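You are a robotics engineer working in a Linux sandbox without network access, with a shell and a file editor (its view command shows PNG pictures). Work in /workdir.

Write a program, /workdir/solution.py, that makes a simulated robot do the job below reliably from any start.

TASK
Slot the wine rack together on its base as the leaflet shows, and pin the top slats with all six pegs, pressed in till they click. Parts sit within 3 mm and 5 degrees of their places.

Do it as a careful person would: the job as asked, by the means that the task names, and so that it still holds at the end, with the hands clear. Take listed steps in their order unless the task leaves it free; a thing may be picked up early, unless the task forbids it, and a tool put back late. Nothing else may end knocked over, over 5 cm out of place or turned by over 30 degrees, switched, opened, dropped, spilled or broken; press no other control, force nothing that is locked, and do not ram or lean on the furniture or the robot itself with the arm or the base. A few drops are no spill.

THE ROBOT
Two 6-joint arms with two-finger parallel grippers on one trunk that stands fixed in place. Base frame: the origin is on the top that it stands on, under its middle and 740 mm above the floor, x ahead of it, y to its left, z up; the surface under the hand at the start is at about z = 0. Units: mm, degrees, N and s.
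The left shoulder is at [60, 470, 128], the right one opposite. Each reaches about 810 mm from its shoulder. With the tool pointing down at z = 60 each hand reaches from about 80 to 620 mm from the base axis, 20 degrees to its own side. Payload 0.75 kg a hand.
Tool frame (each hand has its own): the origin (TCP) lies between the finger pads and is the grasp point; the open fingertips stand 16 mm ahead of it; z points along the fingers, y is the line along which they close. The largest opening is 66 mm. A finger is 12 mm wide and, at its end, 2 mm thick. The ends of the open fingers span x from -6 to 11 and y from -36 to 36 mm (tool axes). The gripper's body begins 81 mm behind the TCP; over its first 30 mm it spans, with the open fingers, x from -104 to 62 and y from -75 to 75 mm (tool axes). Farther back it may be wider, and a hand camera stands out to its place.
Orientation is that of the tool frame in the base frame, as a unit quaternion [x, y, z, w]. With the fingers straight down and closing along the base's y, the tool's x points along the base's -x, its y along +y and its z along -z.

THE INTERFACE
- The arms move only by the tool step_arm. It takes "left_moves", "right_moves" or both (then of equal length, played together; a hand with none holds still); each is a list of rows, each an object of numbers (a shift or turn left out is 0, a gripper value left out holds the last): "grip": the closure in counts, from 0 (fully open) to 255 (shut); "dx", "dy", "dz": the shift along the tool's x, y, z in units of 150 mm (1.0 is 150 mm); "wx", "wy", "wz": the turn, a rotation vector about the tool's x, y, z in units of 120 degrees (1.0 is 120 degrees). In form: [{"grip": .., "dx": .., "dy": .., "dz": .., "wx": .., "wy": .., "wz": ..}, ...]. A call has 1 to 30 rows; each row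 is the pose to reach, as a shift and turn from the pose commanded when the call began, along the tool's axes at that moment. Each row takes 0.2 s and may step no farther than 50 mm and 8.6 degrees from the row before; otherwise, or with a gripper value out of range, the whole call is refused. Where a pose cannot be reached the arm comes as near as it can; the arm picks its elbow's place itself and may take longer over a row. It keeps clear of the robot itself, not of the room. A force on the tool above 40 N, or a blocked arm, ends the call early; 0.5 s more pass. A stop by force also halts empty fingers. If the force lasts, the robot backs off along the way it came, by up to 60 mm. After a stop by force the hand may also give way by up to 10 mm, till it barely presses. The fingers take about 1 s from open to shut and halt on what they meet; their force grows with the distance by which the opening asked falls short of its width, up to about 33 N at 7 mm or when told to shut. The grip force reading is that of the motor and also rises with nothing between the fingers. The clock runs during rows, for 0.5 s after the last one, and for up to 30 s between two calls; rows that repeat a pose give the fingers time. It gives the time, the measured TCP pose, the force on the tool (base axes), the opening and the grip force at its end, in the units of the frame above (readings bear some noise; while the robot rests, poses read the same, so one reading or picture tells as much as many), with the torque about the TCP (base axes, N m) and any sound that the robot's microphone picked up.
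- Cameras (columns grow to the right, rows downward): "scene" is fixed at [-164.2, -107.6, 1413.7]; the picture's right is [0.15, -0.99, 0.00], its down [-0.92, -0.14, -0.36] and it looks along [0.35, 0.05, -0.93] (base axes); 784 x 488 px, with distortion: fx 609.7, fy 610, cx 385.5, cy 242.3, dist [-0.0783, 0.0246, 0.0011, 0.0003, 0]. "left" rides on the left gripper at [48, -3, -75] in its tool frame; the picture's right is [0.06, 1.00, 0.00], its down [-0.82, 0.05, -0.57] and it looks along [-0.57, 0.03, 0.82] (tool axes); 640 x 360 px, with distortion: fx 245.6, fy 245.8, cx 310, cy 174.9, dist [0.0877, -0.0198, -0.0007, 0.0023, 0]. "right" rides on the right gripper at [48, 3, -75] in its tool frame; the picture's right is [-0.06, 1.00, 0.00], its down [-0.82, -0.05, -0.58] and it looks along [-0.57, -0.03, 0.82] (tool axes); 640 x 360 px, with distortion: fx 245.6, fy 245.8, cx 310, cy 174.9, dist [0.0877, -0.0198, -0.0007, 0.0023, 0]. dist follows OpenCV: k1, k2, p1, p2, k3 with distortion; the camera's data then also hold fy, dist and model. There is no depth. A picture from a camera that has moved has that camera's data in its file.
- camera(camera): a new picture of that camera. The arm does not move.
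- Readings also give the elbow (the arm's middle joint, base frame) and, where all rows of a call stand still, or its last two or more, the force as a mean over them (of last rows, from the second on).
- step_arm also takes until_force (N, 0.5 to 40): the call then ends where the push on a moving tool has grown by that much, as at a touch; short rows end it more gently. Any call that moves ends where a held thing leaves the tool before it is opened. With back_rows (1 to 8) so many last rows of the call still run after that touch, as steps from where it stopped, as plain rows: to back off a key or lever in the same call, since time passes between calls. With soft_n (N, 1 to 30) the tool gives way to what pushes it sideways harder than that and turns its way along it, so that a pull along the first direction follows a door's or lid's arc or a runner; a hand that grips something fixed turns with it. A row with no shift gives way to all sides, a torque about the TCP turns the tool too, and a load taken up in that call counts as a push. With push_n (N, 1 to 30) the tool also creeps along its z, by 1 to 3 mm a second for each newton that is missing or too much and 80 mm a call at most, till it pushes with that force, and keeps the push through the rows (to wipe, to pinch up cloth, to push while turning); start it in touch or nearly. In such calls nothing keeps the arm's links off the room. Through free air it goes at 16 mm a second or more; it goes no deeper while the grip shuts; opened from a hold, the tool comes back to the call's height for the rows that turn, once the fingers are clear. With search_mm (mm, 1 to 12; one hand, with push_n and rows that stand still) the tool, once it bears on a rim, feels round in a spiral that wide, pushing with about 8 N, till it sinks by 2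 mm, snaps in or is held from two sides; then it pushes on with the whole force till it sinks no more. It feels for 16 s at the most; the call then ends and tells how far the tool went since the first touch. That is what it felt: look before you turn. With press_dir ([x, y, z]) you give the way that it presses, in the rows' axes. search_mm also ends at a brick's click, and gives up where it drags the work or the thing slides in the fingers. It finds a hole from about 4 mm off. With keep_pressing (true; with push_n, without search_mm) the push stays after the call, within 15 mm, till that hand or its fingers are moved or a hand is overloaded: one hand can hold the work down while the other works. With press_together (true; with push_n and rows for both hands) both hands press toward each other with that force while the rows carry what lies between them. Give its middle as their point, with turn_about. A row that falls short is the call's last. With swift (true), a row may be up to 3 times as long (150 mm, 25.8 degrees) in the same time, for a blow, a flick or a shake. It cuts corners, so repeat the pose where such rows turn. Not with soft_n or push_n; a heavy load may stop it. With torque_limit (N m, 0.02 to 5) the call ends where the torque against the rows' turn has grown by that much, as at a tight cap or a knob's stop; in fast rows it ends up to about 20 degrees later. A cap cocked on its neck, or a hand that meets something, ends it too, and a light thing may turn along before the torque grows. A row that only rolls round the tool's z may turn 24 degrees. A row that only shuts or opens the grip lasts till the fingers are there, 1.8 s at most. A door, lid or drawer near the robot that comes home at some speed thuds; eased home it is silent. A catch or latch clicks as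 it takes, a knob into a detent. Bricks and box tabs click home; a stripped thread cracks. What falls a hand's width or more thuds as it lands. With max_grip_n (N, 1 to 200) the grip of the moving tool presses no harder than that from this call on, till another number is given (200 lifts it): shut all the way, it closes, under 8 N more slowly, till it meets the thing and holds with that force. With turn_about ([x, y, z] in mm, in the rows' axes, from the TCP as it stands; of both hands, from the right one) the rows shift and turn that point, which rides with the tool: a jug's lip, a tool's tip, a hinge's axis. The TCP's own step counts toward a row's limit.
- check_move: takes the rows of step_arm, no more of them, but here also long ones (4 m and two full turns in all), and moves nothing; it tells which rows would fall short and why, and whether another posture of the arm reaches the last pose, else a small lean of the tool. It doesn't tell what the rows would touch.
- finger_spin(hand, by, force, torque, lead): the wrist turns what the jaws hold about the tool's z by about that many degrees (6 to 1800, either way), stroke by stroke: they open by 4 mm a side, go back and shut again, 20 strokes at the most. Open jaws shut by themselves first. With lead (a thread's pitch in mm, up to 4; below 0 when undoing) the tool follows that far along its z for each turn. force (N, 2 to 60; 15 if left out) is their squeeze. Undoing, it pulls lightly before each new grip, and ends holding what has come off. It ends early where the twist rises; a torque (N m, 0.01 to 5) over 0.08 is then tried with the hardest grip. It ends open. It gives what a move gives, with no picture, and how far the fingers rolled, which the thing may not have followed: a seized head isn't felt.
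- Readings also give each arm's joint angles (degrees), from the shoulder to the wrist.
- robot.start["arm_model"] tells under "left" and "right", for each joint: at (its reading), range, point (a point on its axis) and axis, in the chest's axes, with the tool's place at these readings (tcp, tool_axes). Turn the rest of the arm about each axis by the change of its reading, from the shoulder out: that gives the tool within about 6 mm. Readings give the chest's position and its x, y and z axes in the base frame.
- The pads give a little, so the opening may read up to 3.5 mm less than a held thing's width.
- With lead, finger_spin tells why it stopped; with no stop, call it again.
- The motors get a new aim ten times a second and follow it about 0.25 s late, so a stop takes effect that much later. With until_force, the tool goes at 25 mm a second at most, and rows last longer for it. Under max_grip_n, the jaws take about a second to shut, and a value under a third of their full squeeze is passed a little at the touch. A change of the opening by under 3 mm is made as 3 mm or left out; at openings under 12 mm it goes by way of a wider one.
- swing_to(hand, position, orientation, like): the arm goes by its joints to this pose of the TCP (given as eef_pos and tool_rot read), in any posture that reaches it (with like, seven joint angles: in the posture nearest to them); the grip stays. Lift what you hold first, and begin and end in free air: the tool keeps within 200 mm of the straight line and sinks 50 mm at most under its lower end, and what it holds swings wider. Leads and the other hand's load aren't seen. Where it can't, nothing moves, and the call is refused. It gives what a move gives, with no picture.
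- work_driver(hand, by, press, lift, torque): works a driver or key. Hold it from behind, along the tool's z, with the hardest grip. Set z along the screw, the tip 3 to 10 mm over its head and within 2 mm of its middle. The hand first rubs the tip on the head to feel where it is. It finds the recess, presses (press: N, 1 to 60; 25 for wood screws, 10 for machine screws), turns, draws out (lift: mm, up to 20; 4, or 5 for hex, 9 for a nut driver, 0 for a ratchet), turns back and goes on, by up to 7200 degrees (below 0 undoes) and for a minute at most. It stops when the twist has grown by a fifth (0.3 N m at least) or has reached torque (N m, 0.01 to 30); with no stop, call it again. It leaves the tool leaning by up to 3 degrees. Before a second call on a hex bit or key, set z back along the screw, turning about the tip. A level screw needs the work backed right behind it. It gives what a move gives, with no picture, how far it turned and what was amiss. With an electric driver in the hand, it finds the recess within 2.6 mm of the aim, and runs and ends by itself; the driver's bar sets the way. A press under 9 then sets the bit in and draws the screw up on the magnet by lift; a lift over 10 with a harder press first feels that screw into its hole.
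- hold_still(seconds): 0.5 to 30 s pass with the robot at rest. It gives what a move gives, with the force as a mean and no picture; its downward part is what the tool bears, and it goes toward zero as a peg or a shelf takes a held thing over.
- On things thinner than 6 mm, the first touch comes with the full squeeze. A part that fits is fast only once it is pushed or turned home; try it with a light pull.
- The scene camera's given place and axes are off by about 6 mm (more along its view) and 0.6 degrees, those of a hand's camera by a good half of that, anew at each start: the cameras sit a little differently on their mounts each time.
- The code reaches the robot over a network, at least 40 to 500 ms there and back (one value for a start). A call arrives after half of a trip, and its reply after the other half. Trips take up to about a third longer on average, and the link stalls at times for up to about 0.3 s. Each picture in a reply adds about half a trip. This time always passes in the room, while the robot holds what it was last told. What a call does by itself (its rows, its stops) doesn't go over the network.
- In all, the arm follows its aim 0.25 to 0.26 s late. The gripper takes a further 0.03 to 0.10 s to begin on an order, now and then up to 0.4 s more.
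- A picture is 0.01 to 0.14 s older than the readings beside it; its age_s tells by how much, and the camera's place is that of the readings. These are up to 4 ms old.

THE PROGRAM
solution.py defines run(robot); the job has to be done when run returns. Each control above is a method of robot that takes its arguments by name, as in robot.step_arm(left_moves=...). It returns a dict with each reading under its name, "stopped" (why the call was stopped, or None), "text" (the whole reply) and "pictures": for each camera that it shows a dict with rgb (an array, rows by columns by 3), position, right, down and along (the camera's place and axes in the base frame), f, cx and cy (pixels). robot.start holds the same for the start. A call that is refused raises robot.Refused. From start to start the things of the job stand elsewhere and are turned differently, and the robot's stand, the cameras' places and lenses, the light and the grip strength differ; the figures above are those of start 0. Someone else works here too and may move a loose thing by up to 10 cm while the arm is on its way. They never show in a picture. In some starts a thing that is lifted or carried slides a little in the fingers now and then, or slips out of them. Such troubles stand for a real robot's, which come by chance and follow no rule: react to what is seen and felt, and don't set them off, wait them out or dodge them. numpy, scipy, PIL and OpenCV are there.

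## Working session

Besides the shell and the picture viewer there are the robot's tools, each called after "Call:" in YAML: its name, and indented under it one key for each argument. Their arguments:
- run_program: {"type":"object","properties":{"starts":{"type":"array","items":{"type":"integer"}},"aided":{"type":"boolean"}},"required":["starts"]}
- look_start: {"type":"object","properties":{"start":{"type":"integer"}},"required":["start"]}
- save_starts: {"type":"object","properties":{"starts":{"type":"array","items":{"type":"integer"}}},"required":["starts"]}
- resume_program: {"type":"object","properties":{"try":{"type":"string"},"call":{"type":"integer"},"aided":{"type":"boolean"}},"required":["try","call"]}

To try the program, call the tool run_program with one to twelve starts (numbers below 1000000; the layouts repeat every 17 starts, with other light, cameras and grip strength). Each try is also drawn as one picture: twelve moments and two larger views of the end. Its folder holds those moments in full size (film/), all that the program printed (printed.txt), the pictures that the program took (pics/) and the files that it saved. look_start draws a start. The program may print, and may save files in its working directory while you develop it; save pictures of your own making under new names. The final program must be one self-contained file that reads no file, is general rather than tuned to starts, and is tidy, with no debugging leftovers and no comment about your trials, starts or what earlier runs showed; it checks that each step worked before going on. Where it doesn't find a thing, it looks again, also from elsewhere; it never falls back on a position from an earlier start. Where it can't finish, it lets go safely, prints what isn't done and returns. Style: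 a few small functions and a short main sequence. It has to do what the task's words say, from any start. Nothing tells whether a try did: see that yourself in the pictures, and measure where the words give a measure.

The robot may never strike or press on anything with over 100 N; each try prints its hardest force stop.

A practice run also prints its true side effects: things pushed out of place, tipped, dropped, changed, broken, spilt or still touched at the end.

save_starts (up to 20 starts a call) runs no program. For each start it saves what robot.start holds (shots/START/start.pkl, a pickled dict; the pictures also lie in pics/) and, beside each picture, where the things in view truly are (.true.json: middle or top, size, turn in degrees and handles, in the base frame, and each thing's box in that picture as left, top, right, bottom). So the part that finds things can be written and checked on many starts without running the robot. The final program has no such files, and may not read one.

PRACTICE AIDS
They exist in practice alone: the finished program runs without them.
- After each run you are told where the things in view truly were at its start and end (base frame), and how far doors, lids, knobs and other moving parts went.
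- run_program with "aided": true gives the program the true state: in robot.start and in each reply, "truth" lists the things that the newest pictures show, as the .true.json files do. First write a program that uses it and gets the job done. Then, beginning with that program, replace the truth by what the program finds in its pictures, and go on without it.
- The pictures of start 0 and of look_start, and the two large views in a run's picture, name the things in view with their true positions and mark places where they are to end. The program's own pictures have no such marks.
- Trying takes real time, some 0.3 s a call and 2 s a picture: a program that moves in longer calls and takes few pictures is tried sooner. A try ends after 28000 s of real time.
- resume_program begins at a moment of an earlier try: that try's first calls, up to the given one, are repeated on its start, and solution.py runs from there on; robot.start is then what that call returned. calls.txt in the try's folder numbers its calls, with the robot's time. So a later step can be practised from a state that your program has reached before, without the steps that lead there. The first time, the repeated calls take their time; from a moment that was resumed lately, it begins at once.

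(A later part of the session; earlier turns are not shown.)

Call:
run_program:
  starts: [119,126,127,128,129,130,131,132,133,134,135,136]

```text
start 119: the program ran to its end; ended at 1505 s after 803 calls; force stops 0; side effects: none; picture: runs/038_start119/film.png
truly, at the start (base frame, mm): wine rack base middle [357.0, 8.0, 18.0], turned -86.0 degrees; scalloped rail middle [87.0, 217.0, 28.0], turned -75.0 degrees; scalloped rail middle [368.0, 327.0, 28.0], turned -91.0 degrees; notched side board middle [322.0, -264.0, 38.0], turned -90.0 degrees; notched side board middle [276.0, -294.0, 38.0], turned -86.0 degrees; scalloped rail middle [280.0, 294.0, 28.0], turned -76.0 degrees; scalloped rail middle [513.0, 163.0, 28.0], turned -98.0 degrees; drilled side board middle [363.0, -217.0, 38.0], turned -95.0 degrees; drilled side board middle [405.0, -255.0, 38.0], turned -90.0 degrees; top slat middle [191.0, 18.0, 6.0], turned -90.0 degrees; top slat middle [441.0, 270.0, 6.0], turned -94.0 degrees; top slat middle [94.0, -207.0, 6.0], turned 88.0 degrees; oak peg middle [512.0, -119.0, 6.0], turned -18.0 degrees; oak peg middle [580.0, -183.0, 6.0], turned -70.0 degrees; oak peg middle [612.0, -237.0, 6.0], turned 11.0 degrees; oak peg middle [605.0, -115.0, 6.0], turned -37.0 degrees
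truly, at the end (base frame, mm): wine rack base middle [357.0, 8.0, 18.0], turned -86.0 degrees; scalloped rail middle [413.0, 13.0, 148.0], turned 94.0 degrees; scalloped rail middle [298.0, 4.0, 48.0], turned -86.0 degrees; notched side board middle [349.0, 113.0, 98.0], turned 4.0 degrees; notched side board middle [363.0, -96.0, 98.0], turned -176.0 degrees; scalloped rail middle [298.0, 5.0, 148.0], turned -86.0 degrees; scalloped rail middle [414.0, 12.0, 48.0], turned -86.0 degrees; drilled side board middle [348.0, 114.0, 198.0], turned 4.0 degrees; drilled side board middle [362.0, -96.0, 198.0], turned -176.0 degrees; top slat middle [355.0, 9.0, 239.0], turned -86.0 degrees; top slat middle [299.0, 6.0, 239.0], turned -86.0 degrees; top slat middle [411.0, 13.0, 239.0], turned 94.0 degrees; oak peg middle [292.0, 110.0, 238.0], turned 96.0 degrees; oak peg middle [348.0, 114.0, 238.0], turned 95.0 degrees; oak peg middle [418.0, -92.0, 238.0], turned -87.0 degrees; oak peg middle [404.0, 118.0, 238.0], turned 122.0 degrees
[803] The rack is built and pinned.
calls 803 clock 1503.6 cpu 63
home d2 n3 d4 n5 r6 r7 r8 r9 s10 s11 s12 p14 p15 p16 p17 p18 p19

start 126: the program ran to its end; ended at 1350 s after 777 calls; force stops 0; side effects: none; picture: runs/038_start126/film.png
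truly, at the start (base frame, mm): wine rack base middle [371.0, 27.0, 18.0], turned -89.0 degrees; scalloped rail middle [217.0, 382.0, 28.0], turned -95.0 degrees; scalloped rail middle [290.0, 286.0, 28.0], turned -83.0 degrees; notched side board middle [226.0, -192.0, 38.0], turned -85.0 degrees; notched side board middle [294.0, -198.0, 38.0], turned -91.0 degrees; scalloped rail middle [360.0, 348.0, 28.0], turned 93.0 degrees; scalloped rail middle [166.0, 119.0, 28.0], turned 91.0 degrees; drilled side board middle [360.0, -225.0, 38.0], turned -88.0 degrees; drilled side board middle [404.0, -211.0, 38.0], turned -86.0 degrees; top slat middle [220.0, 82.0, 6.0], turned -90.0 degrees; top slat middle [442.0, 328.0, 6.0], turned -93.0 degrees; top slat middle [376.0, -365.0, 6.0], turned -1.0 degrees; oak peg middle [176.0, -216.0, 6.0], turned 68.0 degrees; oak peg middle [122.0, -68.0, 6.0], turned -52.0 degrees; oak peg middle [464.0, -425.0, 6.0], turned 17.0 degrees; oak peg middle [242.0, -463.0, 6.0], turned 147.0 degrees
truly, at the end (base frame, mm): wine rack base middle [371.0, 27.0, 18.0], turned -89.0 degrees; scalloped rail middle [428.0, 28.0, 148.0], turned 91.0 degrees; scalloped rail middle [312.0, 26.0, 148.0], turned -89.0 degrees; notched side board middle [368.0, 132.0, 98.0], turned 1.0 degrees; notched side board middle [372.0, -78.0, 98.0], turned -179.0 degrees; scalloped rail middle [429.0, 28.0, 48.0], turned 91.0 degrees; scalloped rail middle [313.0, 26.0, 48.0], turned 91.0 degrees; drilled side board middle [368.0, 133.0, 198.0], turned 1.0 degrees; drilled side board middle [372.0, -78.0, 198.0], turned -179.0 degrees; top slat middle [370.0, 28.0, 239.0], turned -89.0 degrees; top slat middle [313.0, 27.0, 239.0], turned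 -89.0 degrees; top slat middle [425.0, 29.0, 239.0], turned -89.0 degrees; oak peg middle [372.0, -78.0, 239.0], turned -78.0 degrees; oak peg middle [368.0, 133.0, 238.0], turned 73.0 degrees; oak peg middle [316.0, -79.0, 238.0], turned -106.0 degrees; oak peg middle [312.0, 132.0, 238.0], turned 95.0 degrees
[777] The rack is built and pinned.
calls 777 clock 1348.8 cpu 63
home n2 n3 d4 d5 r6 r7 r8 r9 s10 s11 s12 p14 p15 p16 p17 p18 p19

start 127: the program ran to its end; ended at 1197 s after 690 calls; force stops 0; side effects: none; picture: runs/038_start127/film.png
truly, at the start (base frame, mm): wine rack base middle [350.0, 145.0, 18.0], turned 3.0 degrees; scalloped rail middle [205.0, 489.0, 28.0], turned -111.0 degrees; scalloped rail middle [294.0, 387.0, 28.0], turned -85.0 degrees; notched side board middle [147.0, -48.0, 38.0], turned -88.0 degrees; notched side board middle [292.0, -75.0, 38.0], turned -90.0 degrees; scalloped rail middle [516.0, 275.0, 28.0], turned 93.0 degrees; scalloped rail middle [376.0, 438.0, 28.0], turned -82.0 degrees; drilled side board middle [334.0, -105.0, 38.0], turned -92.0 degrees; drilled side board middle [383.0, -105.0, 38.0], turned -85.0 degrees; top slat middle [115.0, 220.0, 6.0], turned 80.0 degrees; top slat middle [462.0, 430.0, 6.0], turned -89.0 degrees; top slat middle [350.0, -255.0, 6.0], turned 0.0 degrees; oak peg middle [205.0, -39.0, 6.0], turned -152.0 degrees; oak peg middle [536.0, 40.0, 6.0], turned 154.0 degrees; oak peg middle [525.0, -292.0, 6.0], turned -64.0 degrees; oak peg middle [350.0, -362.0, 6.0], turned -81.0 degrees
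truly, at the end (base frame, mm): wine rack base middle [350.0, 145.0, 18.0], turned 3.0 degrees; scalloped rail middle [352.0, 88.0, 148.0], turned 3.0 degrees; scalloped rail middle [346.0, 204.0, 148.0], turned 3.0 degrees; notched side board middle [245.0, 140.0, 98.0], turned -87.0 degrees; notched side board middle [454.0, 152.0, 98.0], turned -87.0 degrees; scalloped rail middle [347.0, 203.0, 48.0], turned -177.0 degrees; scalloped rail middle [353.0, 88.0, 48.0], turned 3.0 degrees; drilled side board middle [453.0, 152.0, 198.0], turned -87.0 degrees; drilled side board middle [244.0, 141.0, 198.0], turned -87.0 degrees; top slat middle [351.0, 91.0, 239.0], turned 3.0 degrees; top slat middle [345.0, 202.0, 239.0], turned 3.0 degrees; top slat middle [348.0, 147.0, 239.0], turned -177.0 degrees; oak peg middle [247.0, 85.0, 238.0], turned -74.0 degrees; oak peg middle [450.0, 208.0, 238.0], turned 123.0 degrees; oak peg middle [456.0, 96.0, 239.0], turned -119.0 degrees; oak peg middle [244.0, 141.0, 238.0], turned -71.0 degrees
[690] The rack is built and pinned.
calls 690 clock 1196.0 cpu 53
home n2 d3 n4 d5 r6 r7 r8 r9 s10 s11 s12 p14 p15 p16 p17 p18 p19

start 128: the program ran to its end; ended at 1602 s after 783 calls; force stops 0; side effects: none; picture: runs/038_start128/film.png
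truly, at the start (base frame, mm): wine rack base middle [360.0, 69.0, 18.0], turned -91.0 degrees; scalloped rail middle [149.0, 186.0, 28.0], turned -84.0 degrees; scalloped rail middle [267.0, 368.0, 28.0], turned -94.0 degrees; notched side board middle [130.0, -60.0, 38.0], turned -107.0 degrees; notched side board middle [221.0, -156.0, 38.0], turned -90.0 degrees; scalloped rail middle [349.0, 327.0, 28.0], turned -90.0 degrees; scalloped rail middle [516.0, 259.0, 28.0], turned -85.0 degrees; drilled side board middle [340.0, -147.0, 38.0], turned -99.0 degrees; drilled side board middle [409.0, -148.0, 38.0], turned -86.0 degrees; top slat middle [223.0, 84.0, 6.0], turned -93.0 degrees; top slat middle [420.0, 414.0, 6.0], turned -81.0 degrees; top slat middle [267.0, -313.0, 6.0], turned -174.0 degrees; oak peg middle [327.0, -398.0, 6.0], turned -11.0 degrees; oak peg middle [717.0, -79.0, 6.0], turned -105.0 degrees; oak peg middle [541.0, -144.0, 6.0], turned -123.0 degrees; oak peg middle [564.0, -25.0, 6.0], turned 93.0 degrees
truly, at the end (base frame, mm): wine rack base middle [360.0, 69.0, 18.0], turned -91.0 degrees; scalloped rail middle [301.0, 70.0, 148.0], turned -91.0 degrees; scalloped rail middle [417.0, 68.0, 148.0], turned 89.0 degrees; notched side board middle [361.0, 174.0, 98.0], turned -1.0 degrees; notched side board middle [357.0, -36.0, 98.0], turned -1.0 degrees; scalloped rail middle [417.0, 68.0, 48.0], turned -91.0 degrees; scalloped rail middle [301.0, 70.0, 48.0], turned 89.0 degrees; drilled side board middle [360.0, 174.0, 198.0], turned 179.0 degrees; drilled side board middle [356.0, -36.0, 198.0], turned 179.0 degrees; top slat middle [358.0, 69.0, 239.0], turned 89.0 degrees; top slat middle [303.0, 70.0, 239.0],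 turned 89.0 degrees; top slat middle [414.0, 68.0, 239.0], turned 89.0 degrees; oak peg middle [300.0, -35.0, 238.0], turned -72.0 degrees; oak peg middle [416.0, 173.0, 238.0], turned -12.0 degrees; oak peg middle [304.0, 175.0, 238.0], turned 92.0 degrees; oak peg middle [360.0, 174.0, 238.0], turned 107.0 degrees
[84] Trying again, as stopped in row 1 (left hand): the held thing left the tool; the commanded pose is now the measured one
[783] The rack is built and pinned.
calls 783 clock 1600.2 cpu 70
home n2 n3 d4 d5 r6 r7 r8 r9 s10 s11 s12 p14 p15 p16 p17 p18 p19

start 129: the program ran to its end; ended at 1584 s after 798 calls; force stops 0; side effects: none; picture: runs/038_start129/film.png
truly, at the start (base frame, mm): wine rack base middle [360.0, -10.0, 18.0], turned -90.0 degrees; scalloped rail middle [134.0, 267.0, 28.0], turned 72.0 degrees; scalloped rail middle [276.0, 273.0, 28.0], turned -85.0 degrees; notched side board middle [229.0, -290.0, 38.0], turned -73.0 degrees; notched side board middle [291.0, -290.0, 38.0], turned -95.0 degrees; scalloped rail middle [344.0, 264.0, 28.0], turned -87.0 degrees; scalloped rail middle [402.0, 298.0, 28.0], turned -85.0 degrees; drilled side board middle [338.0, -249.0, 38.0], turned -91.0 degrees; drilled side board middle [383.0, -230.0, 38.0], turned -84.0 degrees; top slat middle [192.0, -57.0, 6.0], turned -93.0 degrees; top slat middle [458.0, 304.0, 6.0], turned -90.0 degrees; top slat middle [471.0, -502.0, 6.0], turned 118.0 degrees; oak peg middle [516.0, -132.0, 6.0], turned -77.0 degrees; oak peg middle [527.0, 89.0, 6.0], turned -40.0 degrees; oak peg middle [519.0, 18.0, 6.0], turned -119.0 degrees; oak peg middle [457.0, 137.0, 6.0], turned 7.0 degrees
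truly, at the end (base frame, mm): wine rack base middle [312.0, 10.0, 18.0], turned -89.0 degrees; scalloped rail middle [368.0, 11.0, 148.0], turned -89.0 degrees; scalloped rail middle [252.0, 9.0, 148.0], turned -89.0 degrees; notched side board middle [312.0, -95.0, 98.0], turned -179.0 degrees; notched side board middle [309.0, 115.0, 98.0], turned 1.0 degrees; scalloped rail middle [369.0, 11.0, 48.0], turned -89.0 degrees; scalloped rail middle [253.0, 9.0, 48.0], turned -89.0 degrees; drilled side board middle [312.0, -95.0, 198.0], turned -179.0 degrees; drilled side board middle [308.0, 115.0, 198.0], turned -179.0 degrees; top slat middle [366.0, 11.0, 239.0], turned -89.0 degrees; top slat middle [254.0, 9.0, 239.0], turned -89.0 degrees; top slat middle [310.0, 10.0, 239.0], turned -89.0 degrees; oak peg middle [368.0, -94.0, 238.0], turned -72.0 degrees; oak peg middle [364.0, 116.0, 238.0], turned 107.0 degrees; oak peg middle [308.0, 115.0, 238.0], turned 92.0 degrees; oak peg middle [252.0, 114.0, 238.0], turned 60.0 degrees
[62] Trying again, as something has been moved
[798] The rack is built and pinned.
calls 798 clock 1581.9 cpu 66
home n2 d3 d4 n5 r6 r7 r8 r9 s10 s11 s12 p14 p15 p16 p17 p18 p19

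start 130: the program ran to its end; ended at 1275 s after 700 calls; force stops 0; side effects: none; picture: runs/038_start130/film.png
truly, at the start (base frame, mm): wine rack base middle [320.0, 66.0, 18.0], turned -100.0 degrees; scalloped rail middle [245.0, 341.0, 28.0], turned -97.0 degrees; scalloped rail middle [332.0, 375.0, 28.0], turned -89.0 degrees; notched side board middle [258.0, -170.0, 38.0], turned -90.0 degrees; notched side board middle [298.0, -162.0, 38.0], turned -91.0 degrees; scalloped rail middle [189.0, 248.0, 28.0], turned 89.0 degrees; scalloped rail middle [397.0, 409.0, 28.0], turned -87.0 degrees; drilled side board middle [348.0, -170.0, 38.0], turned -95.0 degrees; drilled side board middle [412.0, -184.0, 38.0], turned -82.0 degrees; top slat middle [114.0, 155.0, 6.0], turned -91.0 degrees; top slat middle [486.0, 484.0, 6.0], turned 102.0 degrees; top slat middle [405.0, -373.0, 6.0], turned -4.0 degrees; oak peg middle [552.0, -21.0, 6.0], turned -36.0 degrees; oak peg middle [607.0, -165.0, 6.0], turned -17.0 degrees; oak peg middle [142.0, -197.0, 6.0], turned -57.0 degrees; oak peg middle [140.0, -125.0, 6.0], turned 163.0 degrees
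truly, at the end (base frame, mm): wine rack base middle [320.0, 66.0, 18.0], turned -100.0 degrees; scalloped rail middle [262.0, 75.0, 148.0], turned -99.0 degrees; scalloped rail middle [377.0, 56.0, 48.0], turned 81.0 degrees; notched side board middle [336.0, 169.0, 98.0], turned -10.0 degrees; notched side board middle [302.0, -38.0, 98.0], turned 170.0 degrees; scalloped rail middle [376.0, 56.0, 148.0], turned -99.0 degrees; scalloped rail middle [262.0, 76.0, 48.0], turned -99.0 degrees; drilled side board middle [336.0, 169.0, 198.0], turned 171.0 degrees; drilled side board middle [301.0, -38.0, 198.0], turned 170.0 degrees; top slat middle [373.0, 57.0, 239.0], turned 81.0 degrees; top slat middle [263.0, 75.0, 239.0], turned 81.0 degrees; top slat middle [318.0, 65.0, 239.0], turned -99.0 degrees; oak peg middle [246.0, -29.0, 238.0], turned -87.0 degrees; oak peg middle [356.0, -47.0, 238.0], turned -97.0 degrees; oak peg middle [301.0, -38.0, 238.0], turned -60.0 degrees; oak peg middle [335.0, 169.0, 238.0], turned -101.0 degrees
[342] Trying again, as something has been moved
[700] The rack is built and pinned.
calls 700 clock 1273.5 cpu 83
home d2 d3 n4 n5 r6 r7 r8 r9 s10 s11 s12 p14 p15 p16 p17 p18 p19

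start 131: the program ran to its end; ended at 1439 s after 799 calls; force stops 0; side effects: none; picture: runs/038_start131/film.png
truly, at the start (base frame, mm): wine rack base middle [358.0, 103.0, 18.0], turned -95.0 degrees; scalloped rail middle [237.0, 358.0, 28.0], turned -122.0 degrees; scalloped rail middle [122.0, 51.0, 28.0], turned -105.0 degrees; notched side board middle [241.0, -194.0, 38.0], turned -102.0 degrees; notched side board middle [303.0, -147.0, 38.0], turned -95.0 degrees; scalloped rail middle [335.0, 386.0, 28.0], turned -91.0 degrees; scalloped rail middle [388.0, 400.0, 28.0], turned -87.0 degrees; drilled side board middle [353.0, -157.0, 38.0], turned -96.0 degrees; drilled side board middle [400.0, -160.0, 38.0], turned -90.0 degrees; top slat middle [204.0, 66.0, 6.0], turned -93.0 degrees; top slat middle [459.0, 408.0, 6.0], turned -97.0 degrees; top slat middle [423.0, -317.0, 6.0], turned 11.0 degrees; oak peg middle [532.0, 77.0, 6.0], turned -58.0 degrees; oak peg middle [501.0, -43.0, 6.0], turned 17.0 degrees; oak peg middle [457.0, -49.0, 6.0], turned 39.0 degrees; oak peg middle [594.0, 135.0, 6.0], turned 98.0 degrees
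truly, at the end (base frame, mm): wine rack base middle [358.0, 103.0, 18.0], turned -95.0 degrees; scalloped rail middle [415.0, 97.0, 148.0], turned -95.0 degrees; scalloped rail middle [300.0, 108.0, 148.0], turned -95.0 degrees; notched side board middle [348.0, -2.0, 98.0], turned -5.0 degrees; notched side board middle [367.0, 207.0, 98.0], turned -5.0 degrees; scalloped rail middle [416.0, 98.0, 48.0], turned -95.0 degrees; scalloped rail middle [300.0, 108.0, 48.0], turned -95.0 degrees; drilled side board middle [367.0, 207.0, 198.0], turned -5.0 degrees; drilled side board middle [347.0, -2.0, 198.0], turned 175.0 degrees; top slat middle [413.0, 96.0, 239.0], turned -95.0 degrees; top slat middle [302.0, 107.0, 239.0], turned -95.0 degrees; top slat middle [357.0, 102.0, 239.0], turned 85.0 degrees; oak peg middle [367.0, 207.0, 238.0], turned 112.0 degrees; oak peg middle [347.0, -3.0, 238.0], turned -96.0 degrees; oak peg middle [292.0, 3.0, 238.0], turned -96.0 degrees; oak peg middle [311.0, 212.0, 238.0], turned 111.0 degrees
[799] The rack is built and pinned.
calls 799 clock 1437.7 cpu 59
home n2 n3 d4 d5 r6 r7 r8 r9 s10 s11 s12 p14 p15 p16 p17 p18 p19

start 132: the program ran to its end; ended at 1353 s after 754 calls; force stops 0; side effects: none; picture: runs/038_start132/film.png
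truly, at the start (base frame, mm): wine rack base middle [362.0, 63.0, 18.0], turned -93.0 degrees; scalloped rail middle [264.0, 401.0, 28.0], turned -86.0 degrees; scalloped rail middle [145.0, 283.0, 28.0], turned -107.0 degrees; notched side board middle [246.0, -162.0, 38.0], turned -94.0 degrees; notched side board middle [171.0, -93.0, 38.0], turned -89.0 degrees; scalloped rail middle [330.0, 325.0, 28.0], turned -100.0 degrees; scalloped rail middle [400.0, 480.0, 28.0], turned 89.0 degrees; drilled side board middle [351.0, -155.0, 38.0], turned -84.0 degrees; drilled side board middle [400.0, -160.0, 38.0], turned -90.0 degrees; top slat middle [226.0, 81.0, 6.0], turned -92.0 degrees; top slat middle [486.0, 328.0, 6.0], turned 106.0 degrees; top slat middle [424.0, -360.0, 6.0], turned -11.0 degrees; oak peg middle [523.0, 155.0, 6.0], turned -55.0 degrees; oak peg middle [621.0, -95.0, 6.0], turned -99.0 degrees; oak peg middle [533.0, 65.0, 6.0], turned 155.0 degrees; oak peg middle [564.0, -176.0, 6.0], turned -29.0 degrees
truly, at the end (base frame, mm): wine rack base middle [363.0, 63.0, 18.0], turned -93.0 degrees; scalloped rail middle [303.0, 66.0, 148.0], turned 87.0 degrees; scalloped rail middle [419.0, 59.0, 148.0], turned 87.0 degrees; notched side board middle [356.0, -42.0, 98.0], turned -3.0 degrees; notched side board middle [367.0, 168.0, 98.0], turned -3.0 degrees; scalloped rail middle [420.0, 60.0, 48.0], turned -93.0 degrees; scalloped rail middle [304.0, 66.0, 48.0], turned -93.0 degrees; drilled side board middle [356.0, -42.0, 198.0], turned 177.0 degrees; drilled side board middle [366.0, 167.0, 198.0], turned 177.0 degrees; top slat middle [417.0, 59.0, 239.0], turned 87.0 degrees; top slat middle [305.0, 65.0, 239.0], turned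 87.0 degrees; top slat middle [361.0, 62.0, 239.0], turned -93.0 degrees; oak peg middle [422.0, 164.0, 238.0], turned 116.0 degrees; oak peg middle [411.0, -46.0, 239.0], turned -78.0 degrees; oak peg middle [366.0, 167.0, 238.0], turned 68.0 degrees; oak peg middle [300.0, -39.0, 238.0], turned -90.0 degrees
[754] The rack is built and pinned.
calls 754 clock 1352.3 cpu 64
home n2 n3 d4 d5 r6 r7 r8 r9 s10 s11 s12 p14 p15 p16 p17 p18 p19

start 133: the program ran to its end; ended at 1391 s after 796 calls; force stops 0; side effects: none; picture: runs/038_start133/film.png
truly, at the start (base frame, mm): wine rack base middle [365.0, 150.0, 18.0], turned -86.0 degrees; scalloped rail middle [181.0, 482.0, 28.0], turned -92.0 degrees; scalloped rail middle [262.0, 429.0, 28.0], turned -103.0 degrees; notched side board middle [120.0, -23.0, 38.0], turned -100.0 degrees; notched side board middle [279.0, -81.0, 38.0], turned -98.0 degrees; scalloped rail middle [330.0, 438.0, 28.0], turned -92.0 degrees; scalloped rail middle [376.0, 454.0, 28.0], turned -88.0 degrees; drilled side board middle [325.0, -130.0, 38.0], turned -91.0 degrees; drilled side board middle [422.0, -129.0, 38.0], turned -89.0 degrees; top slat middle [125.0, 208.0, 6.0], turned 106.0 degrees; top slat middle [433.0, 527.0, 6.0], turned -92.0 degrees; top slat middle [471.0, -382.0, 6.0], turned -31.0 degrees; oak peg middle [221.0, -99.0, 6.0], turned -167.0 degrees; oak peg middle [134.0, -212.0, 6.0], turned -126.0 degrees; oak peg middle [534.0, 61.0, 6.0], turned -60.0 degrees; oak peg middle [232.0, 99.0, 6.0], turned -1.0 degrees
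truly, at the end (base frame, mm): wine rack base middle [365.0, 150.0, 18.0], turned -86.0 degrees; scalloped rail middle [422.0, 155.0, 148.0], turned -86.0 degrees; scalloped rail middle [307.0, 146.0, 48.0], turned 94.0 degrees; notched side board middle [371.0, 46.0, 98.0], turned 4.0 degrees; notched side board middle [357.0, 256.0, 98.0], turned 4.0 degrees; scalloped rail middle [306.0, 147.0, 148.0], turned -86.0 degrees; scalloped rail middle [422.0, 155.0, 48.0], turned 94.0 degrees; drilled side board middle [356.0, 256.0, 198.0], turned 4.0 degrees; drilled side board middle [371.0, 47.0, 198.0], turned -176.0 degrees; top slat middle [419.0, 156.0, 239.0], turned -86.0 degrees; top slat middle [307.0, 147.0, 239.0], turned 94.0 degrees; top slat middle [363.0, 152.0, 239.0], turned 94.0 degrees; oak peg middle [371.0, 47.0, 239.0], turned -87.0 degrees; oak peg middle [300.0, 252.0, 238.0], turned 105.0 degrees; oak peg middle [427.0, 51.0, 239.0], turned -90.0 degrees; oak peg middle [315.0, 43.0, 238.0], turned 64.0 degrees
[167] Trying again, as stopped in row 8 (left hand): the held thing left the tool; the commanded pose is now the measured one
[796] The rack is built and pinned.
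calls 796 clock 1390.4 cpu 68
home d2 d3 n4 n5 r6 r7 r8 r9 s10 s11 s12 p14 p15 p16 p17 p18 p19

start 134: the program ran to its end; ended at 1339 s after 792 calls; force stops 0; side effects: none; picture: runs/038_start134/film.png
truly, at the start (base frame, mm): wine rack base middle [436.0, -13.0, 18.0], turned 101.0 degrees; scalloped rail middle [240.0, 201.0, 28.0], turned -87.0 degrees; scalloped rail middle [310.0, 308.0, 28.0], turned 95.0 degrees; notched side board middle [245.0, -255.0, 38.0], turned -89.0 degrees; notched side board middle [304.0, -258.0, 38.0], turned -91.0 degrees; scalloped rail middle [147.0, 207.0, 28.0], turned 73.0 degrees; scalloped rail middle [378.0, 290.0, 28.0], turned -90.0 degrees; drilled side board middle [339.0, -249.0, 38.0], turned -89.0 degrees; drilled side board middle [388.0, -250.0, 38.0], turned -87.0 degrees; top slat middle [78.0, -176.0, 6.0], turned 99.0 degrees; top slat middle [478.0, 301.0, 6.0], turned 85.0 degrees; top slat middle [244.0, -501.0, 6.0], turned 72.0 degrees; oak peg middle [594.0, -97.0, 6.0], turned 5.0 degrees; oak peg middle [259.0, -44.0, 6.0], turned -16.0 degrees; oak peg middle [385.0, -418.0, 6.0], turned -21.0 degrees; oak peg middle [568.0, -385.0, 6.0], turned -124.0 degrees
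truly, at the end (base frame, mm): wine rack base middle [436.0, -15.0, 18.0], turned 101.0 degrees; scalloped rail middle [378.0, -25.0, 148.0], turned 101.0 degrees; scalloped rail middle [492.0, -3.0, 48.0], turned -79.0 degrees; notched side board middle [455.0, -117.0, 98.0], turned -169.0 degrees; notched side board middle [415.0, 89.0, 98.0], turned 11.0 degrees; scalloped rail middle [492.0, -3.0, 148.0], turned 101.0 degrees; scalloped rail middle [379.0, -26.0, 48.0], turned -79.0 degrees; drilled side board middle [455.0, -117.0, 198.0], turned -169.0 degrees; drilled side board middle [414.0, 89.0, 198.0], turned -169.0 degrees; top slat middle [489.0, -3.0, 239.0], turned 101.0 degrees; top slat middle [380.0, -25.0, 239.0], turned 101.0 degrees; top slat middle [434.0, -14.0, 239.0], turned -79.0 degrees; oak peg middle [469.0, 100.0, 239.0], turned 118.0 degrees; oak peg middle [509.0, -106.0, 239.0], turned -109.0 degrees; oak peg middle [359.0, 79.0, 238.0], turned -171.0 degrees; oak peg middle [400.0, -128.0, 238.0], turned -112.0 degrees
[44] Trying again, as something has been moved
[374] Trying again, as stopped in row 8 (right hand): the held thing left the tool; the commanded pose is now the measured one
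[792] The rack is built and pinned.
calls 792 clock 1337.9 cpu 73
home d2 n3 d4 n5 r6 r7 r8 r9 s10 s11 s12 p14 p15 p16 p17 p18 p19

start 135: the program ran to its end; ended at 1702 s after 856 calls; force stops 0; side effects: none; picture: runs/038_start135/film.png
truly, at the start (base frame, mm): wine rack base middle [339.0, -3.0, 18.0], turned -90.0 degrees; scalloped rail middle [205.0, 282.0, 28.0], turned -88.0 degrees; scalloped rail middle [264.0, 261.0, 28.0], turned -89.0 degrees; notched side board middle [244.0, -229.0, 38.0], turned -100.0 degrees; notched side board middle [307.0, -302.0, 38.0], turned -91.0 degrees; scalloped rail middle [113.0, 153.0, 28.0], turned 81.0 degrees; scalloped rail middle [306.0, 264.0, 28.0], turned 89.0 degrees; drilled side board middle [346.0, -270.0, 38.0], turned -89.0 degrees; drilled side board middle [405.0, -298.0, 38.0], turned -76.0 degrees; top slat middle [155.0, -117.0, 6.0], turned 76.0 degrees; top slat middle [412.0, 348.0, 6.0], turned -121.0 degrees; top slat middle [362.0, -466.0, 6.0], turned 2.0 degrees; oak peg middle [574.0, 53.0, 6.0], turned -47.0 degrees; oak peg middle [563.0, -314.0, 6.0], turned 91.0 degrees; oak peg middle [466.0, 22.0, 6.0], turned 51.0 degrees; oak peg middle [554.0, -81.0, 6.0], turned 50.0 degrees
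truly, at the end (base frame, mm): wine rack base middle [339.0, -4.0, 18.0], turned -89.0 degrees; scalloped rail middle [396.0, -3.0, 48.0], turned 91.0 degrees; scalloped rail middle [396.0, -3.0, 148.0], turned 91.0 degrees; notched side board middle [339.0, -109.0, 98.0], turned -179.0 degrees; notched side board middle [336.0, 101.0, 98.0], turned -179.0 degrees; scalloped rail middle [280.0, -5.0, 48.0], turned 91.0 degrees; scalloped rail middle [279.0, -5.0, 148.0], turned 91.0 degrees; drilled side board middle [336.0, 101.0, 198.0], turned 1.0 degrees; drilled side board middle [339.0, -109.0, 198.0], turned -179.0 degrees; top slat middle [337.0, -4.0, 239.0], turned 91.0 degrees; top slat middle [281.0, -5.0, 239.0], turned 91.0 degrees; top slat middle [393.0, -3.0, 239.0], turned -89.0 degrees; oak peg middle [280.0, 101.0, 238.0], turned 62.0 degrees; oak peg middle [283.0, -110.0, 238.0], turned -87.0 degrees; oak peg middle [336.0, 101.0, 238.0], turned 74.0 degrees; oak peg middle [392.0, 102.0, 238.0], turned 75.0 degrees
[240] Trying again, as stopped in row 8 (left hand): the held thing left the tool; the commanded pose is now the measured one
[856] The rack is built and pinned.
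calls 856 clock 1700.4 cpu 66
home n2 n3 d4 d5 r6 r7 r8 r9 s10 s11 s12 p14 p15 p16 p17 p18 p19

start 136: the program ran to its end; ended at 1358 s after 845 calls; force stops 0; side effects: none; picture: runs/038_start136/film.png
truly, at the start (base frame, mm): wine rack base middle [357.0, 8.0, 18.0], turned -86.0 degrees; scalloped rail middle [87.0, 217.0, 28.0], turned -75.0 degrees; scalloped rail middle [368.0, 327.0, 28.0], turned -91.0 degrees; notched side board middle [322.0, -264.0, 38.0], turned -90.0 degrees; notched side board middle [276.0, -294.0, 38.0], turned -86.0 degrees; scalloped rail middle [280.0, 294.0, 28.0], turned -76.0 degrees; scalloped rail middle [513.0, 163.0, 28.0], turned -98.0 degrees; drilled side board middle [363.0, -217.0, 38.0], turned -95.0 degrees; drilled side board middle [405.0, -255.0, 38.0], turned -90.0 degrees; top slat middle [191.0, 18.0, 6.0], turned -90.0 degrees; top slat middle [441.0, 270.0, 6.0], turned -94.0 degrees; top slat middle [94.0, -207.0, 6.0], turned 88.0 degrees; oak peg middle [512.0, -119.0, 6.0], turned -18.0 degrees; oak peg middle [580.0, -183.0, 6.0], turned -70.0 degrees; oak peg middle [612.0, -237.0, 6.0], turned 11.0 degrees; oak peg middle [605.0, -115.0, 6.0], turned -37.0 degrees
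truly, at the end (base frame, mm): wine rack base middle [357.0, 8.0, 18.0], turned -86.0 degrees; scalloped rail middle [413.0, 12.0, 148.0], turned 94.0 degrees; scalloped rail middle [298.0, 4.0, 48.0], turned -86.0 degrees; notched side board middle [349.0, 113.0, 98.0], turned 4.0 degrees; notched side board middle [363.0, -97.0, 98.0], turned -176.0 degrees; scalloped rail middle [298.0, 5.0, 148.0], turned -86.0 degrees; scalloped rail middle [414.0, 12.0, 48.0], turned -86.0 degrees; drilled side board middle [348.0, 114.0, 198.0], turned 4.0 degrees; drilled side board middle [363.0, -96.0, 198.0], turned -176.0 degrees; top slat middle [355.0, 9.0, 239.0], turned -86.0 degrees; top slat middle [300.0, 5.0, 239.0], turned -86.0 degrees; top slat middle [411.0, 13.0, 239.0], turned 94.0 degrees; oak peg middle [292.0, 110.0, 238.0], turned 95.0 degrees; oak peg middle [348.0, 114.0, 239.0], turned 94.0 degrees; oak peg middle [419.0, -93.0, 238.0], turned -90.0 degrees; oak peg middle [404.0, 118.0, 238.0], turned 106.0 degrees
[845] The rack is built and pinned.
calls 845 clock 1357.7 cpu 64
home n2 d3 n4 d5 r6 r7 r8 r9 s10 s11 s12 p14 p15 p16 p17 p18 p19
```

View /workdir/runs/038_start134/film.png

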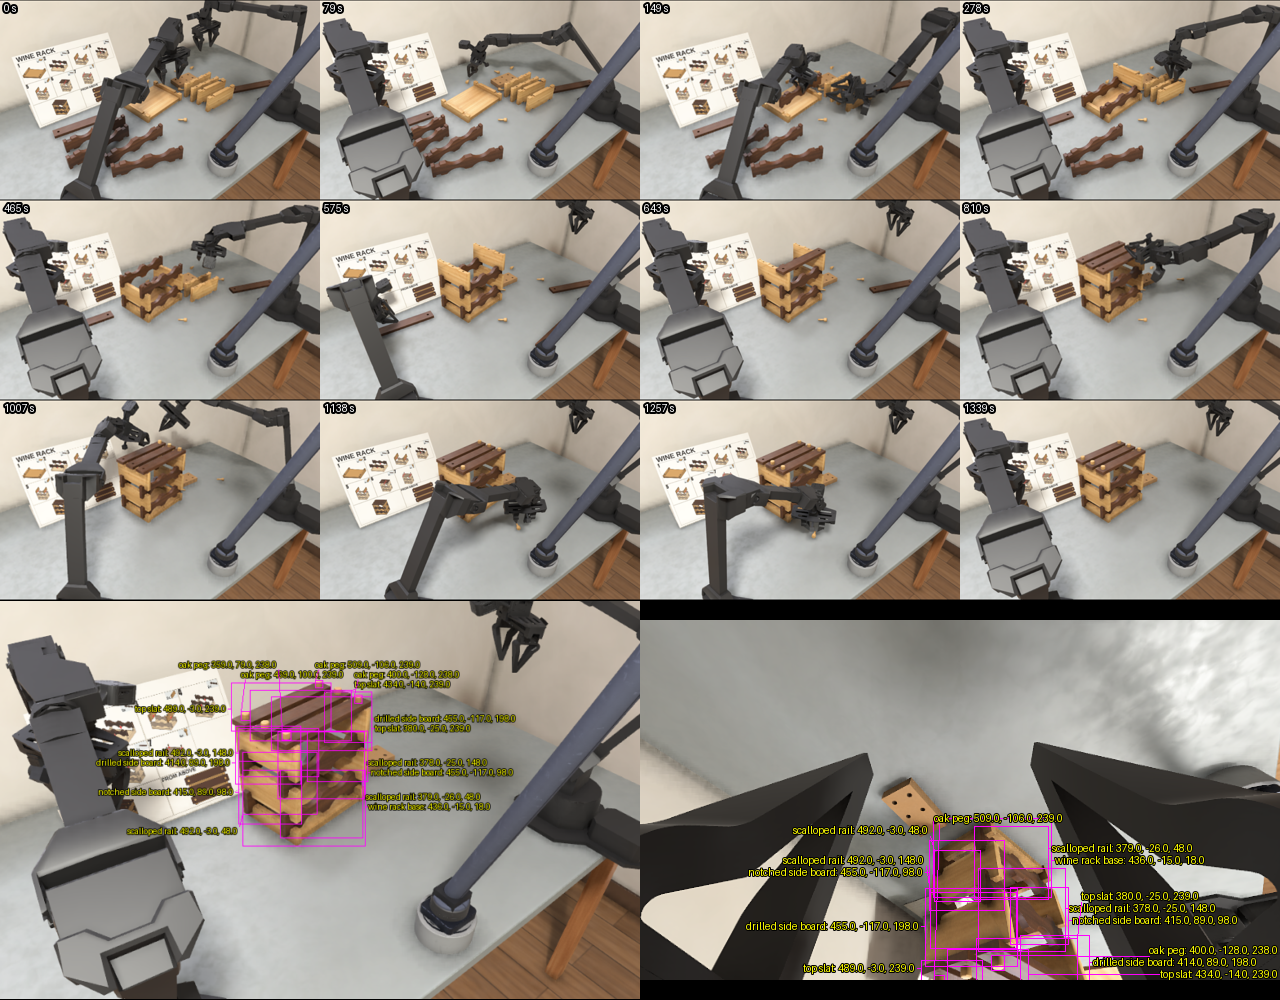

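```bash
cd /workdir; for d in runs/038_*; do echo $d $(grep -c snap $d/calls.txt) $(grep -c "snap" $d/log.txt) $(grep INSPECT $d/log.txt | tail -1 | tr -d '[]' | tr ' ' '\n' | grep -E '^[0-9.]+$' | sort -n | tail -1); done; ls runs/038_start134; tail -3 runs/038_start134/calls.txt; tail -5 runs/038_start134/log.txt | cut -c1-700; du -sh runs; df -h . | tail -1
```

```text
runs/038_start119 0 6 796
runs/038_start126 0 6 770
runs/038_start127 0 6 682
runs/038_start128 0 6 775
runs/038_start129 0 6 791
runs/038_start130 0 6 693
runs/038_start131 0 6 791
runs/038_start132 0 6 746
runs/038_start133 0 6 788
runs/038_start134 0 6 784
runs/038_start135 0 6 848
runs/038_start136 0 6 837
calls.txt
data.pkl
film
film.png
log.txt
ov
pics
printed.txt
snap
solution.py
790 1338.0 s camera
791 1338.2 s camera
792 1338.4 s camera
[789 1338s]   travel r [ 276.  -440.   309.8] err [0.7 0.8 0.8]
[789 1338s]   grip l 66.0 -> 66.0
[789 1338s]   grip r 66.0 -> 66.0
[792 1338s]   look s:0.82 l:0.77 r:0.79 | n3 [ 0.  -0.2 -0.8] 0.84/134
[792 1338s] PRINT The rack is built and pinned.
12G	runs
/dev/vda        252G   14G   68G  17% /
```

```bash
cd /workdir && for d in runs/038_*; do echo $d wig $(grep -c wiggle $d/log.txt) carry $(grep -c CARRY $d/log.txt) press $(grep -c PRESS $d/log.txt) bear $(grep -c bear $d/log.txt) miss $(grep -c MISSING $d/log.txt); done; for s in 128 133 134 135; do echo == $s; grep -E "CARRY|PRINT|RECOVER|PUSH|MISS|FIND" runs/038_start$s/log.txt | grep -B1 -A4 "left the tool" | cut -c1-190; done; cat src/a_math.py src/c_arm.py
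```

```text
runs/038_start119 wig 0 carry 25 press 6 bear 31 miss 0
runs/038_start126 wig 1 carry 22 press 6 bear 33 miss 0
runs/038_start127 wig 0 carry 20 press 6 bear 28 miss 0
runs/038_start128 wig 1 carry 24 press 6 bear 30 miss 0
runs/038_start129 wig 1 carry 26 press 6 bear 30 miss 0
runs/038_start130 wig 0 carry 21 press 6 bear 30 miss 0
runs/038_start131 wig 1 carry 23 press 6 bear 32 miss 0
runs/038_start132 wig 1 carry 23 press 6 bear 31 miss 0
runs/038_start133 wig 2 carry 23 press 6 bear 33 miss 0
runs/038_start134 wig 4 carry 23 press 6 bear 34 miss 0
runs/038_start135 wig 2 carry 25 press 6 bear 32 miss 0
runs/038_start136 wig 3 carry 25 press 6 bear 31 miss 0
== 128
[75 167s] CARRY left r9 [514.8 257.6  28. ] -> [300.8  67.7  47.9] slot cost 2.2 lean 0/0 at [-3.2 -0.  26. ] cpu 22
[84 183s] PRINT Trying again, as stopped in row 1 (left hand): the held thing left the tool; the commanded pose is now the measured one
[84 183s] RECOVER
[110 243s] CARRY left r9 [512.9 257.1  27.4] -> [300.6  67.7  47.9] slot cost 2.3 lean 0/0 at [ 3.2  0.  26. ] cpu 29
[137 297s] CARRY left r6 [347.5 325.7  28. ] -> [416.7  66.1  47.8] slot cost 2.5 lean 10/10 at [-3.2 -0.  26.6] cpu 30
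[163 342s] CARRY right n2 [ 221.  -159.1   38. ] -> [357.2 -38.2  98. ] slot cost 2.5 lean 10/10 at [ 3.2  0.  45.4] cpu 33
== 133
[152 263s] CARRY left n4 [279.  -78.8  38. ] -> [357.2 257.2  97.9] slot cost 3.8 lean 20/20 at [-3.  -0.  60.1] cpu 28
[167 290s] PRINT Trying again, as stopped in row 8 (left hand): the held thing left the tool; the commanded pose is now the measured one
[167 290s] RECOVER
[188 332s] CARRY left n4 [274.1 -74.9  38. ] -> [357.4 257.3  97.9] slot cost 3.3 lean 10/10 at [26.8 -0.  46.6] cpu 36
[219 379s] CARRY left n5 [118.9 -20.7  38. ] -> [372.2  47.3  97.8] slot cost 5.6 lean 40/40 at [32.5  0.  43.9] cpu 37
[251 435s] CARRY left r7 [330.  441.1  28. ] -> [306.4 148.5 147.9] slot cost 2.4 lean 0/0 at [-3.2 -0.  26. ] cpu 40
== 134
[361 607s] CARRY right s11 [ 248.2 -499.7    6. ] -> [438.7 -11.7 238.9] slot cost 6.3 lean 40/40 at [-37.8   0.   20.3] cpu 43
[374 634s] PRINT Trying again, as stopped in row 8 (right hand): the held thing left the tool; the commanded pose is now the measured one
[374 634s] RECOVER
[396 672s] CARRY right s11 [ 248.4 -501.7    6.1] -> [438.8 -11.1 238.9] slot cost 6.4 lean 40/40 at [37.8 -0.  20.3] cpu 53
[426 725s] CARRY right s12 [  80.5 -174.8    6. ] -> [131.7 -97.5   6. ] relay cost 11.4 lean 0/0 at [ 3.2  0.  18. ] cpu 55
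[445 761s] CARRY left s12 [132.1 -96.1   6. ] -> [494.   -1.  238.9] slot cost 6.9 lean 40/40 at [67.8 -0.  20.3] cpu 56
== 135
[227 454s] CARRY left n3 [132.5  76.9  38. ] -> [340.5 101.9  97.9] slot cost 2.3 lean 0/0 at [-3.2 -0.  46. ] cpu 28
[240 481s] PRINT Trying again, as stopped in row 8 (left hand): the held thing left the tool; the commanded pose is now the measured one
[240 481s] RECOVER
[262 531s] CARRY left n3 [132.5  80.5  38.3] -> [340.7 102.   97.9] slot cost 2.4 lean 0/0 at [ 3.2  0.  46. ] cpu 35
[290 586s] CARRY left r8 [309.  265.7  28. ] -> [284.3  -3.8 147.9] slot cost 4.6 lean 20/20 at [-3.  -0.  40.1] cpu 38
[318 638s] CARRY left r9 [266.6 262.2  28.1] -> [400.4  -2.2 147.9] slot cost 3.2 lean 20/20 at [ 3.   0.  27.1] cpu 39
"""Builds the wine rack: rails, notched boards, rails, drilled boards, slats, pegs.

All lengths are in mm and all angles in degrees. Poses are 4 x 4 matrices in the base frame.
"""
import contextlib
import copy

import cv2
import numpy as np
from scipy.sparse.csgraph import dijkstra
from scipy.spatial import ConvexHull
from scipy.spatial.transform import Rotation

cv2.setNumThreads(1)
RANDOM = np.random.default_rng(0)


class Trouble(Exception):
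    """A step did not work out."""


class NoWay(Trouble):
    """An arm cannot get to where it is wanted."""


class Stopped(Trouble):
    """A move was cut short by a force, or by a load that left the hand."""


# ---------------------------------------------------------------- poses

def shift(x=0.0, y=0.0, z=0.0):
    T = np.zeros(np.broadcast(x, y, z).shape + (4, 4)) + np.eye(4)
    T[..., 0, 3], T[..., 1, 3], T[..., 2, 3] = x, y, z
    return T


def turn(axis, degrees):
    a = np.radians(degrees)
    i, j = {'x': (1, 2), 'y': (2, 0), 'z': (0, 1)}[axis]
    T = np.zeros(np.shape(a) + (4, 4)) + np.eye(4)
    T[..., i, i] = T[..., j, j] = np.cos(a)
    T[..., j, i], T[..., i, j] = np.sin(a), -np.sin(a)
    return T


def inverse(T):
    out = np.zeros_like(T) + np.eye(4)
    out[..., :3, :3] = np.swapaxes(T[..., :3, :3], -1, -2)
    out[..., :3, 3:] = -out[..., :3, :3] @ T[..., :3, 3:]
    return out


def apply(T, points):
    return points @ T[:3, :3].T + T[:3, 3]


def twist(v):
    """The pose for a shift and a rotation vector."""
    T = shift(v[..., 0], v[..., 1], v[..., 2])
    T[..., :3, :3] = Rotation.from_rotvec(v[..., 3:], degrees=True).as_matrix()
    return T


def untwist(T):
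    return np.concatenate([T[..., :3, 3], Rotation.from_matrix(T[..., :3, :3]).as_rotvec(degrees=True)], -1)


def carry_over(T):
    """Maps a small twist in the parent's axes to the same motion in the axes of T."""
    R = T[:3, :3].T
    return np.block([[R, np.radians(R @ np.cross(np.eye(3), T[:3, 3]).T)], [np.zeros((3, 3)), R]])


def norm(v):
    return np.sqrt((v * v).sum(-1))


def unit(v):
    return v / (norm(v)[..., None] + 1e-12)


def pointing(x, y, z, heading=0.0, lean=0.0, spin=0.0):
    """A tool pose with the fingers down, leaning towards a heading."""
    return shift(x, y, z) @ turn('z', heading) @ turn('y', 180 - np.asarray(lean)) @ turn('z', spin)


def combinations(*ranges):
    return [a.ravel() for a in np.meshgrid(*ranges, indexing='ij')]


# ---------------------------------------------------------------- arms

UPPER_ARM, ELBOW_OFFSET, FOREARM, HAND = 300.0, 60.0, 300.0, 199.7
JOINT_AXES = (2, 1, 1, 2, 1, 2)
LOWEST = np.array([-150, -75, 20, -170, 12, -170.0])
HIGHEST = np.array([150, 69, 170, 170, 123, 170.0])
OPEN = 66.0
# A joint comes to rest SAG beyond its command, and friction holds it back by STICK. Both have a fixed part
# and a part for each 100 mm of the lever by which the hand's weight acts on the joint.
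SAG = np.array([[0, -0.15, 0.33, 0, 0, 0], [0, 0.32, 0, 0.42, 0.25, 0]])
STICK = np.array([[0.16, 0.25, 0.37, 0.13, 0.22, 0.15], [0, 0.17, 0, 0, 0, 0]])
STIFFNESS = np.array([5.0, 4.6, 4.3, 1.9, 2.6, 0.25])  # N m for a degree
NEGLIGIBLE = np.array([0.045, 0.045, 0.06, 0.15, 0.1, 0.25])

TIP_X, TIP_WIDTH = 3.2, 12.4
FINGER_CORNERS = [(TIP_X * (z > 0) + side * x, y, z) for side in (-1, 1) for x, y, z in (
    (TIP_WIDTH / 2, 0, 16), (TIP_WIDTH / 2, 2, 16), (16.5, 26, -34), (24, 28, -48), (31, 0, -57), (24, 28, -60),
    (20, 35, -81), (18, 0, -81))]
FINGERS = [Hull(np.array(FINGER_CORNERS) * [1, side, 1]) for side in (1, -1)]
LINK_BOXES = [
    (0, (-55, -60, -70), (55, 60, 30)),
    (1, (-20, -25, 0), (20, 25, 300)),
    (2, (-80, -55, -25), (25, 55, 60)),
    (2, (-20, -28, 60), (20, 28, 170)),
    (3, (-28, -35, -130), (28, 35, 22)),
    (4, (-28, -34, -12), (45, 34, 70)),
    (5, (-35, -25, -132), (25, 25, -105)),
    (5, (-22, -76, -108), (22, 76, -78)),
    (5, (22, -10, -88), (61, 10, -66)),
    (5, (-105, -24, -140), (-35, 24, -88))]
LINKS = [(frame, box_hull(low, high)) for frame, low, high in LINK_BOXES]


def chain(q):
    """The six link frames, seen from the shoulder; the last is the tool."""
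    F = [turn('z', q[..., 0])]
    F.append(F[-1] @ turn('y', q[..., 1]))
    F.append(F[-1] @ shift(ELBOW_OFFSET, 0, UPPER_ARM) @ turn('y', q[..., 2]))
    F.append(F[-1] @ shift(0, 0, FOREARM) @ turn('z', q[..., 3]))
    F.append(F[-1] @ turn('y', q[..., 4]))
    F.append(F[-1] @ turn('z', q[..., 5]) @ shift(0, 0, HAND))
    return F


def unchain(T, too_far=1.0):
    """Joint angles for tool poses seen from the shoulder. Where they are too far, the elbow's cosine is too_far."""
    wrist = T[..., :3, 3] - HAND * T[..., :3, 2]
    upper, kink = np.hypot(UPPER_ARM, ELBOW_OFFSET), np.arctan2(ELBOW_OFFSET, UPPER_ARM)
    cosine = (norm(wrist) ** 2 - upper ** 2 - FOREARM ** 2) / (2 * upper * FOREARM)
    bend = np.arccos(np.where(np.abs(cosine) <= 1, cosine, too_far))
    raised = (np.arctan2(norm(wrist[..., :2]), wrist[..., 2]) - kink
              - np.arctan2(FOREARM * np.sin(bend), upper + FOREARM * np.cos(bend)))
    waist, shoulder, elbow = np.degrees([np.arctan2(wrist[..., 1], wrist[..., 0]), raised, bend + kink])
    M = inverse(turn('z', waist) @ turn('y', shoulder + elbow)) @ T
    hand = np.degrees([np.arctan2(M[..., 1, 2], M[..., 0, 2]), np.arccos(np.clip(M[..., 2, 2], -1, 1)),
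                       np.arctan2(M[..., 2, 1], -M[..., 2, 0])])
    return np.stack([waist, shoulder, elbow, *hand], -1)


def joint_torques(q, along, force):
    """What a force on the hand, this far from the wrist, does to each joint (N m)."""
    F = chain(q)
    point = (F[5] @ shift(0, 0, along - HAND))[..., :3, 3]
    return np.stack([np.cross(f[..., :3, axis], point - f[..., :3, 3]) @ force / 1000
                     for f, axis in zip(F, JOINT_AXES)], -1)


def lag(q, ways):
    """How far the joints are commanded beyond q to get there, each moving one way or the other or not at all."""
    levers = joint_torques(q, 100, [0, 0, -10])
    return ways * (STICK[0] + STICK[1] * levers) - SAG[0] - SAG[1] * levers


def picture_pose(picture):
    T = shift(*picture['position'])
    T[:3, :3] = Rotation.from_matrix(np.array([picture[k] for k in ('right', 'down', 'along')]).T).as_matrix()
    return T


class Arm:
    """One arm with its camera, and what has been learnt about its true geometry."""
    DOUBT = np.r_[[3.0] * 6, 5, 5, 5, 0.4, 0.4, 0.01, 3, 3, 5, 0.5, 0.5, 0.5]

    def __init__(self, name, side, start):
        self.name, self.side = name, side
        self.shoulder = self.root = shift(60, 470 * side, 128)
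        self.offset = np.zeros(6)
        self.read(start)
        self.given_mount = self.mount = inverse(self.as_read(self.q)) @ picture_pose(start['pictures'][name])
        self.command, self.bias, self.ways = self.q, np.zeros(6), np.zeros(6)
        self.load = self.grip = self.thickness = None

    def read(self, reply):
        T = shift(*reply[self.name + '_eef_pos'])
        T[:3, :3] = Rotation.from_quat(reply[self.name + '_tool_rot']).as_matrix()
        self.q = unchain(inverse(self.shoulder) @ T)
        self.width, self.angles = reply[self.name + '_width'], reply[self.name + '_joint angles']

    def as_read(self, q):
        return self.shoulder @ chain(q)[5]

    def frames(self, q):
        return [self.root @ F for F in chain(q + self.offset)]

    def pose(self):
        return self.frames(self.q)[5]

    def solve(self, T):
        """The joint readings that truly put the tool at T; NaN where it cannot get."""
        q = unchain(inverse(self.root) @ T, np.nan) - self.offset
        return np.where(np.all((q > LOWEST) & (q < HIGHEST), -1)[..., None], q, np.nan)

    def commands_for(self, postures):
        """The joint commands that make the arm pass through these postures in spite of sag and friction."""
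        drift, ways = 0, []
        for step in np.diff(np.vstack([self.q, postures]), axis=0):
            drift = np.clip(drift + step / NEGLIGIBLE, -1, 1)
            ways.append(np.round(0.55 * drift))
        self.ways = ways[-1]
        return postures + lag(postures, np.array(ways)) - self.bias

    def parked(self):
        return unchain(inverse(self.shoulder) @ pointing(270, 440 * self.side, 310, -60 * self.side, 5))

    def solids(self, q, opening=None):
        F, half = self.frames(q), (self.width if opening is None else opening) / 2
        fingers = [(hull, F[5] @ shift(0, side * half)) for hull, side in zip(FINGERS, (1, -1))]
        return fingers + [(hull, F[k]) for k, hull in LINKS]

    def posture_at(self, picture):
        return unchain(inverse(self.shoulder) @ picture_pose(picture) @ inverse(self.given_mount))

    def camera(self, q):
        """The camera's pose, and how it changes with the unknowns."""
        F = self.frames(q)
        T = F[5] @ self.mount
        joints = [carry_over(inverse(f) @ T)[:, 3 + axis] for f, axis in zip(F, JOINT_AXES)]
        return T, np.c_[np.array(joints).T, carry_over(inverse(self.root) @ T), np.eye(6)]

    def nudge(self, step):
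        self.offset = self.offset + step[:6]
        self.root, self.mount = self.root @ twist(step[6:12]), self.mount @ twist(step[12:])


class SceneCamera:
    DOUBT = np.array([6, 6, 12, 0.6, 0.6, 0.6])
    name = 'scene'

    def __init__(self, start):
        self.T = picture_pose(start['pictures']['scene'])

    def posture_at(self, picture):
        return None

    def camera(self, q):
        return self.T, np.eye(6)

    def nudge(self, step):
        self.T = self.T @ twist(step)
```

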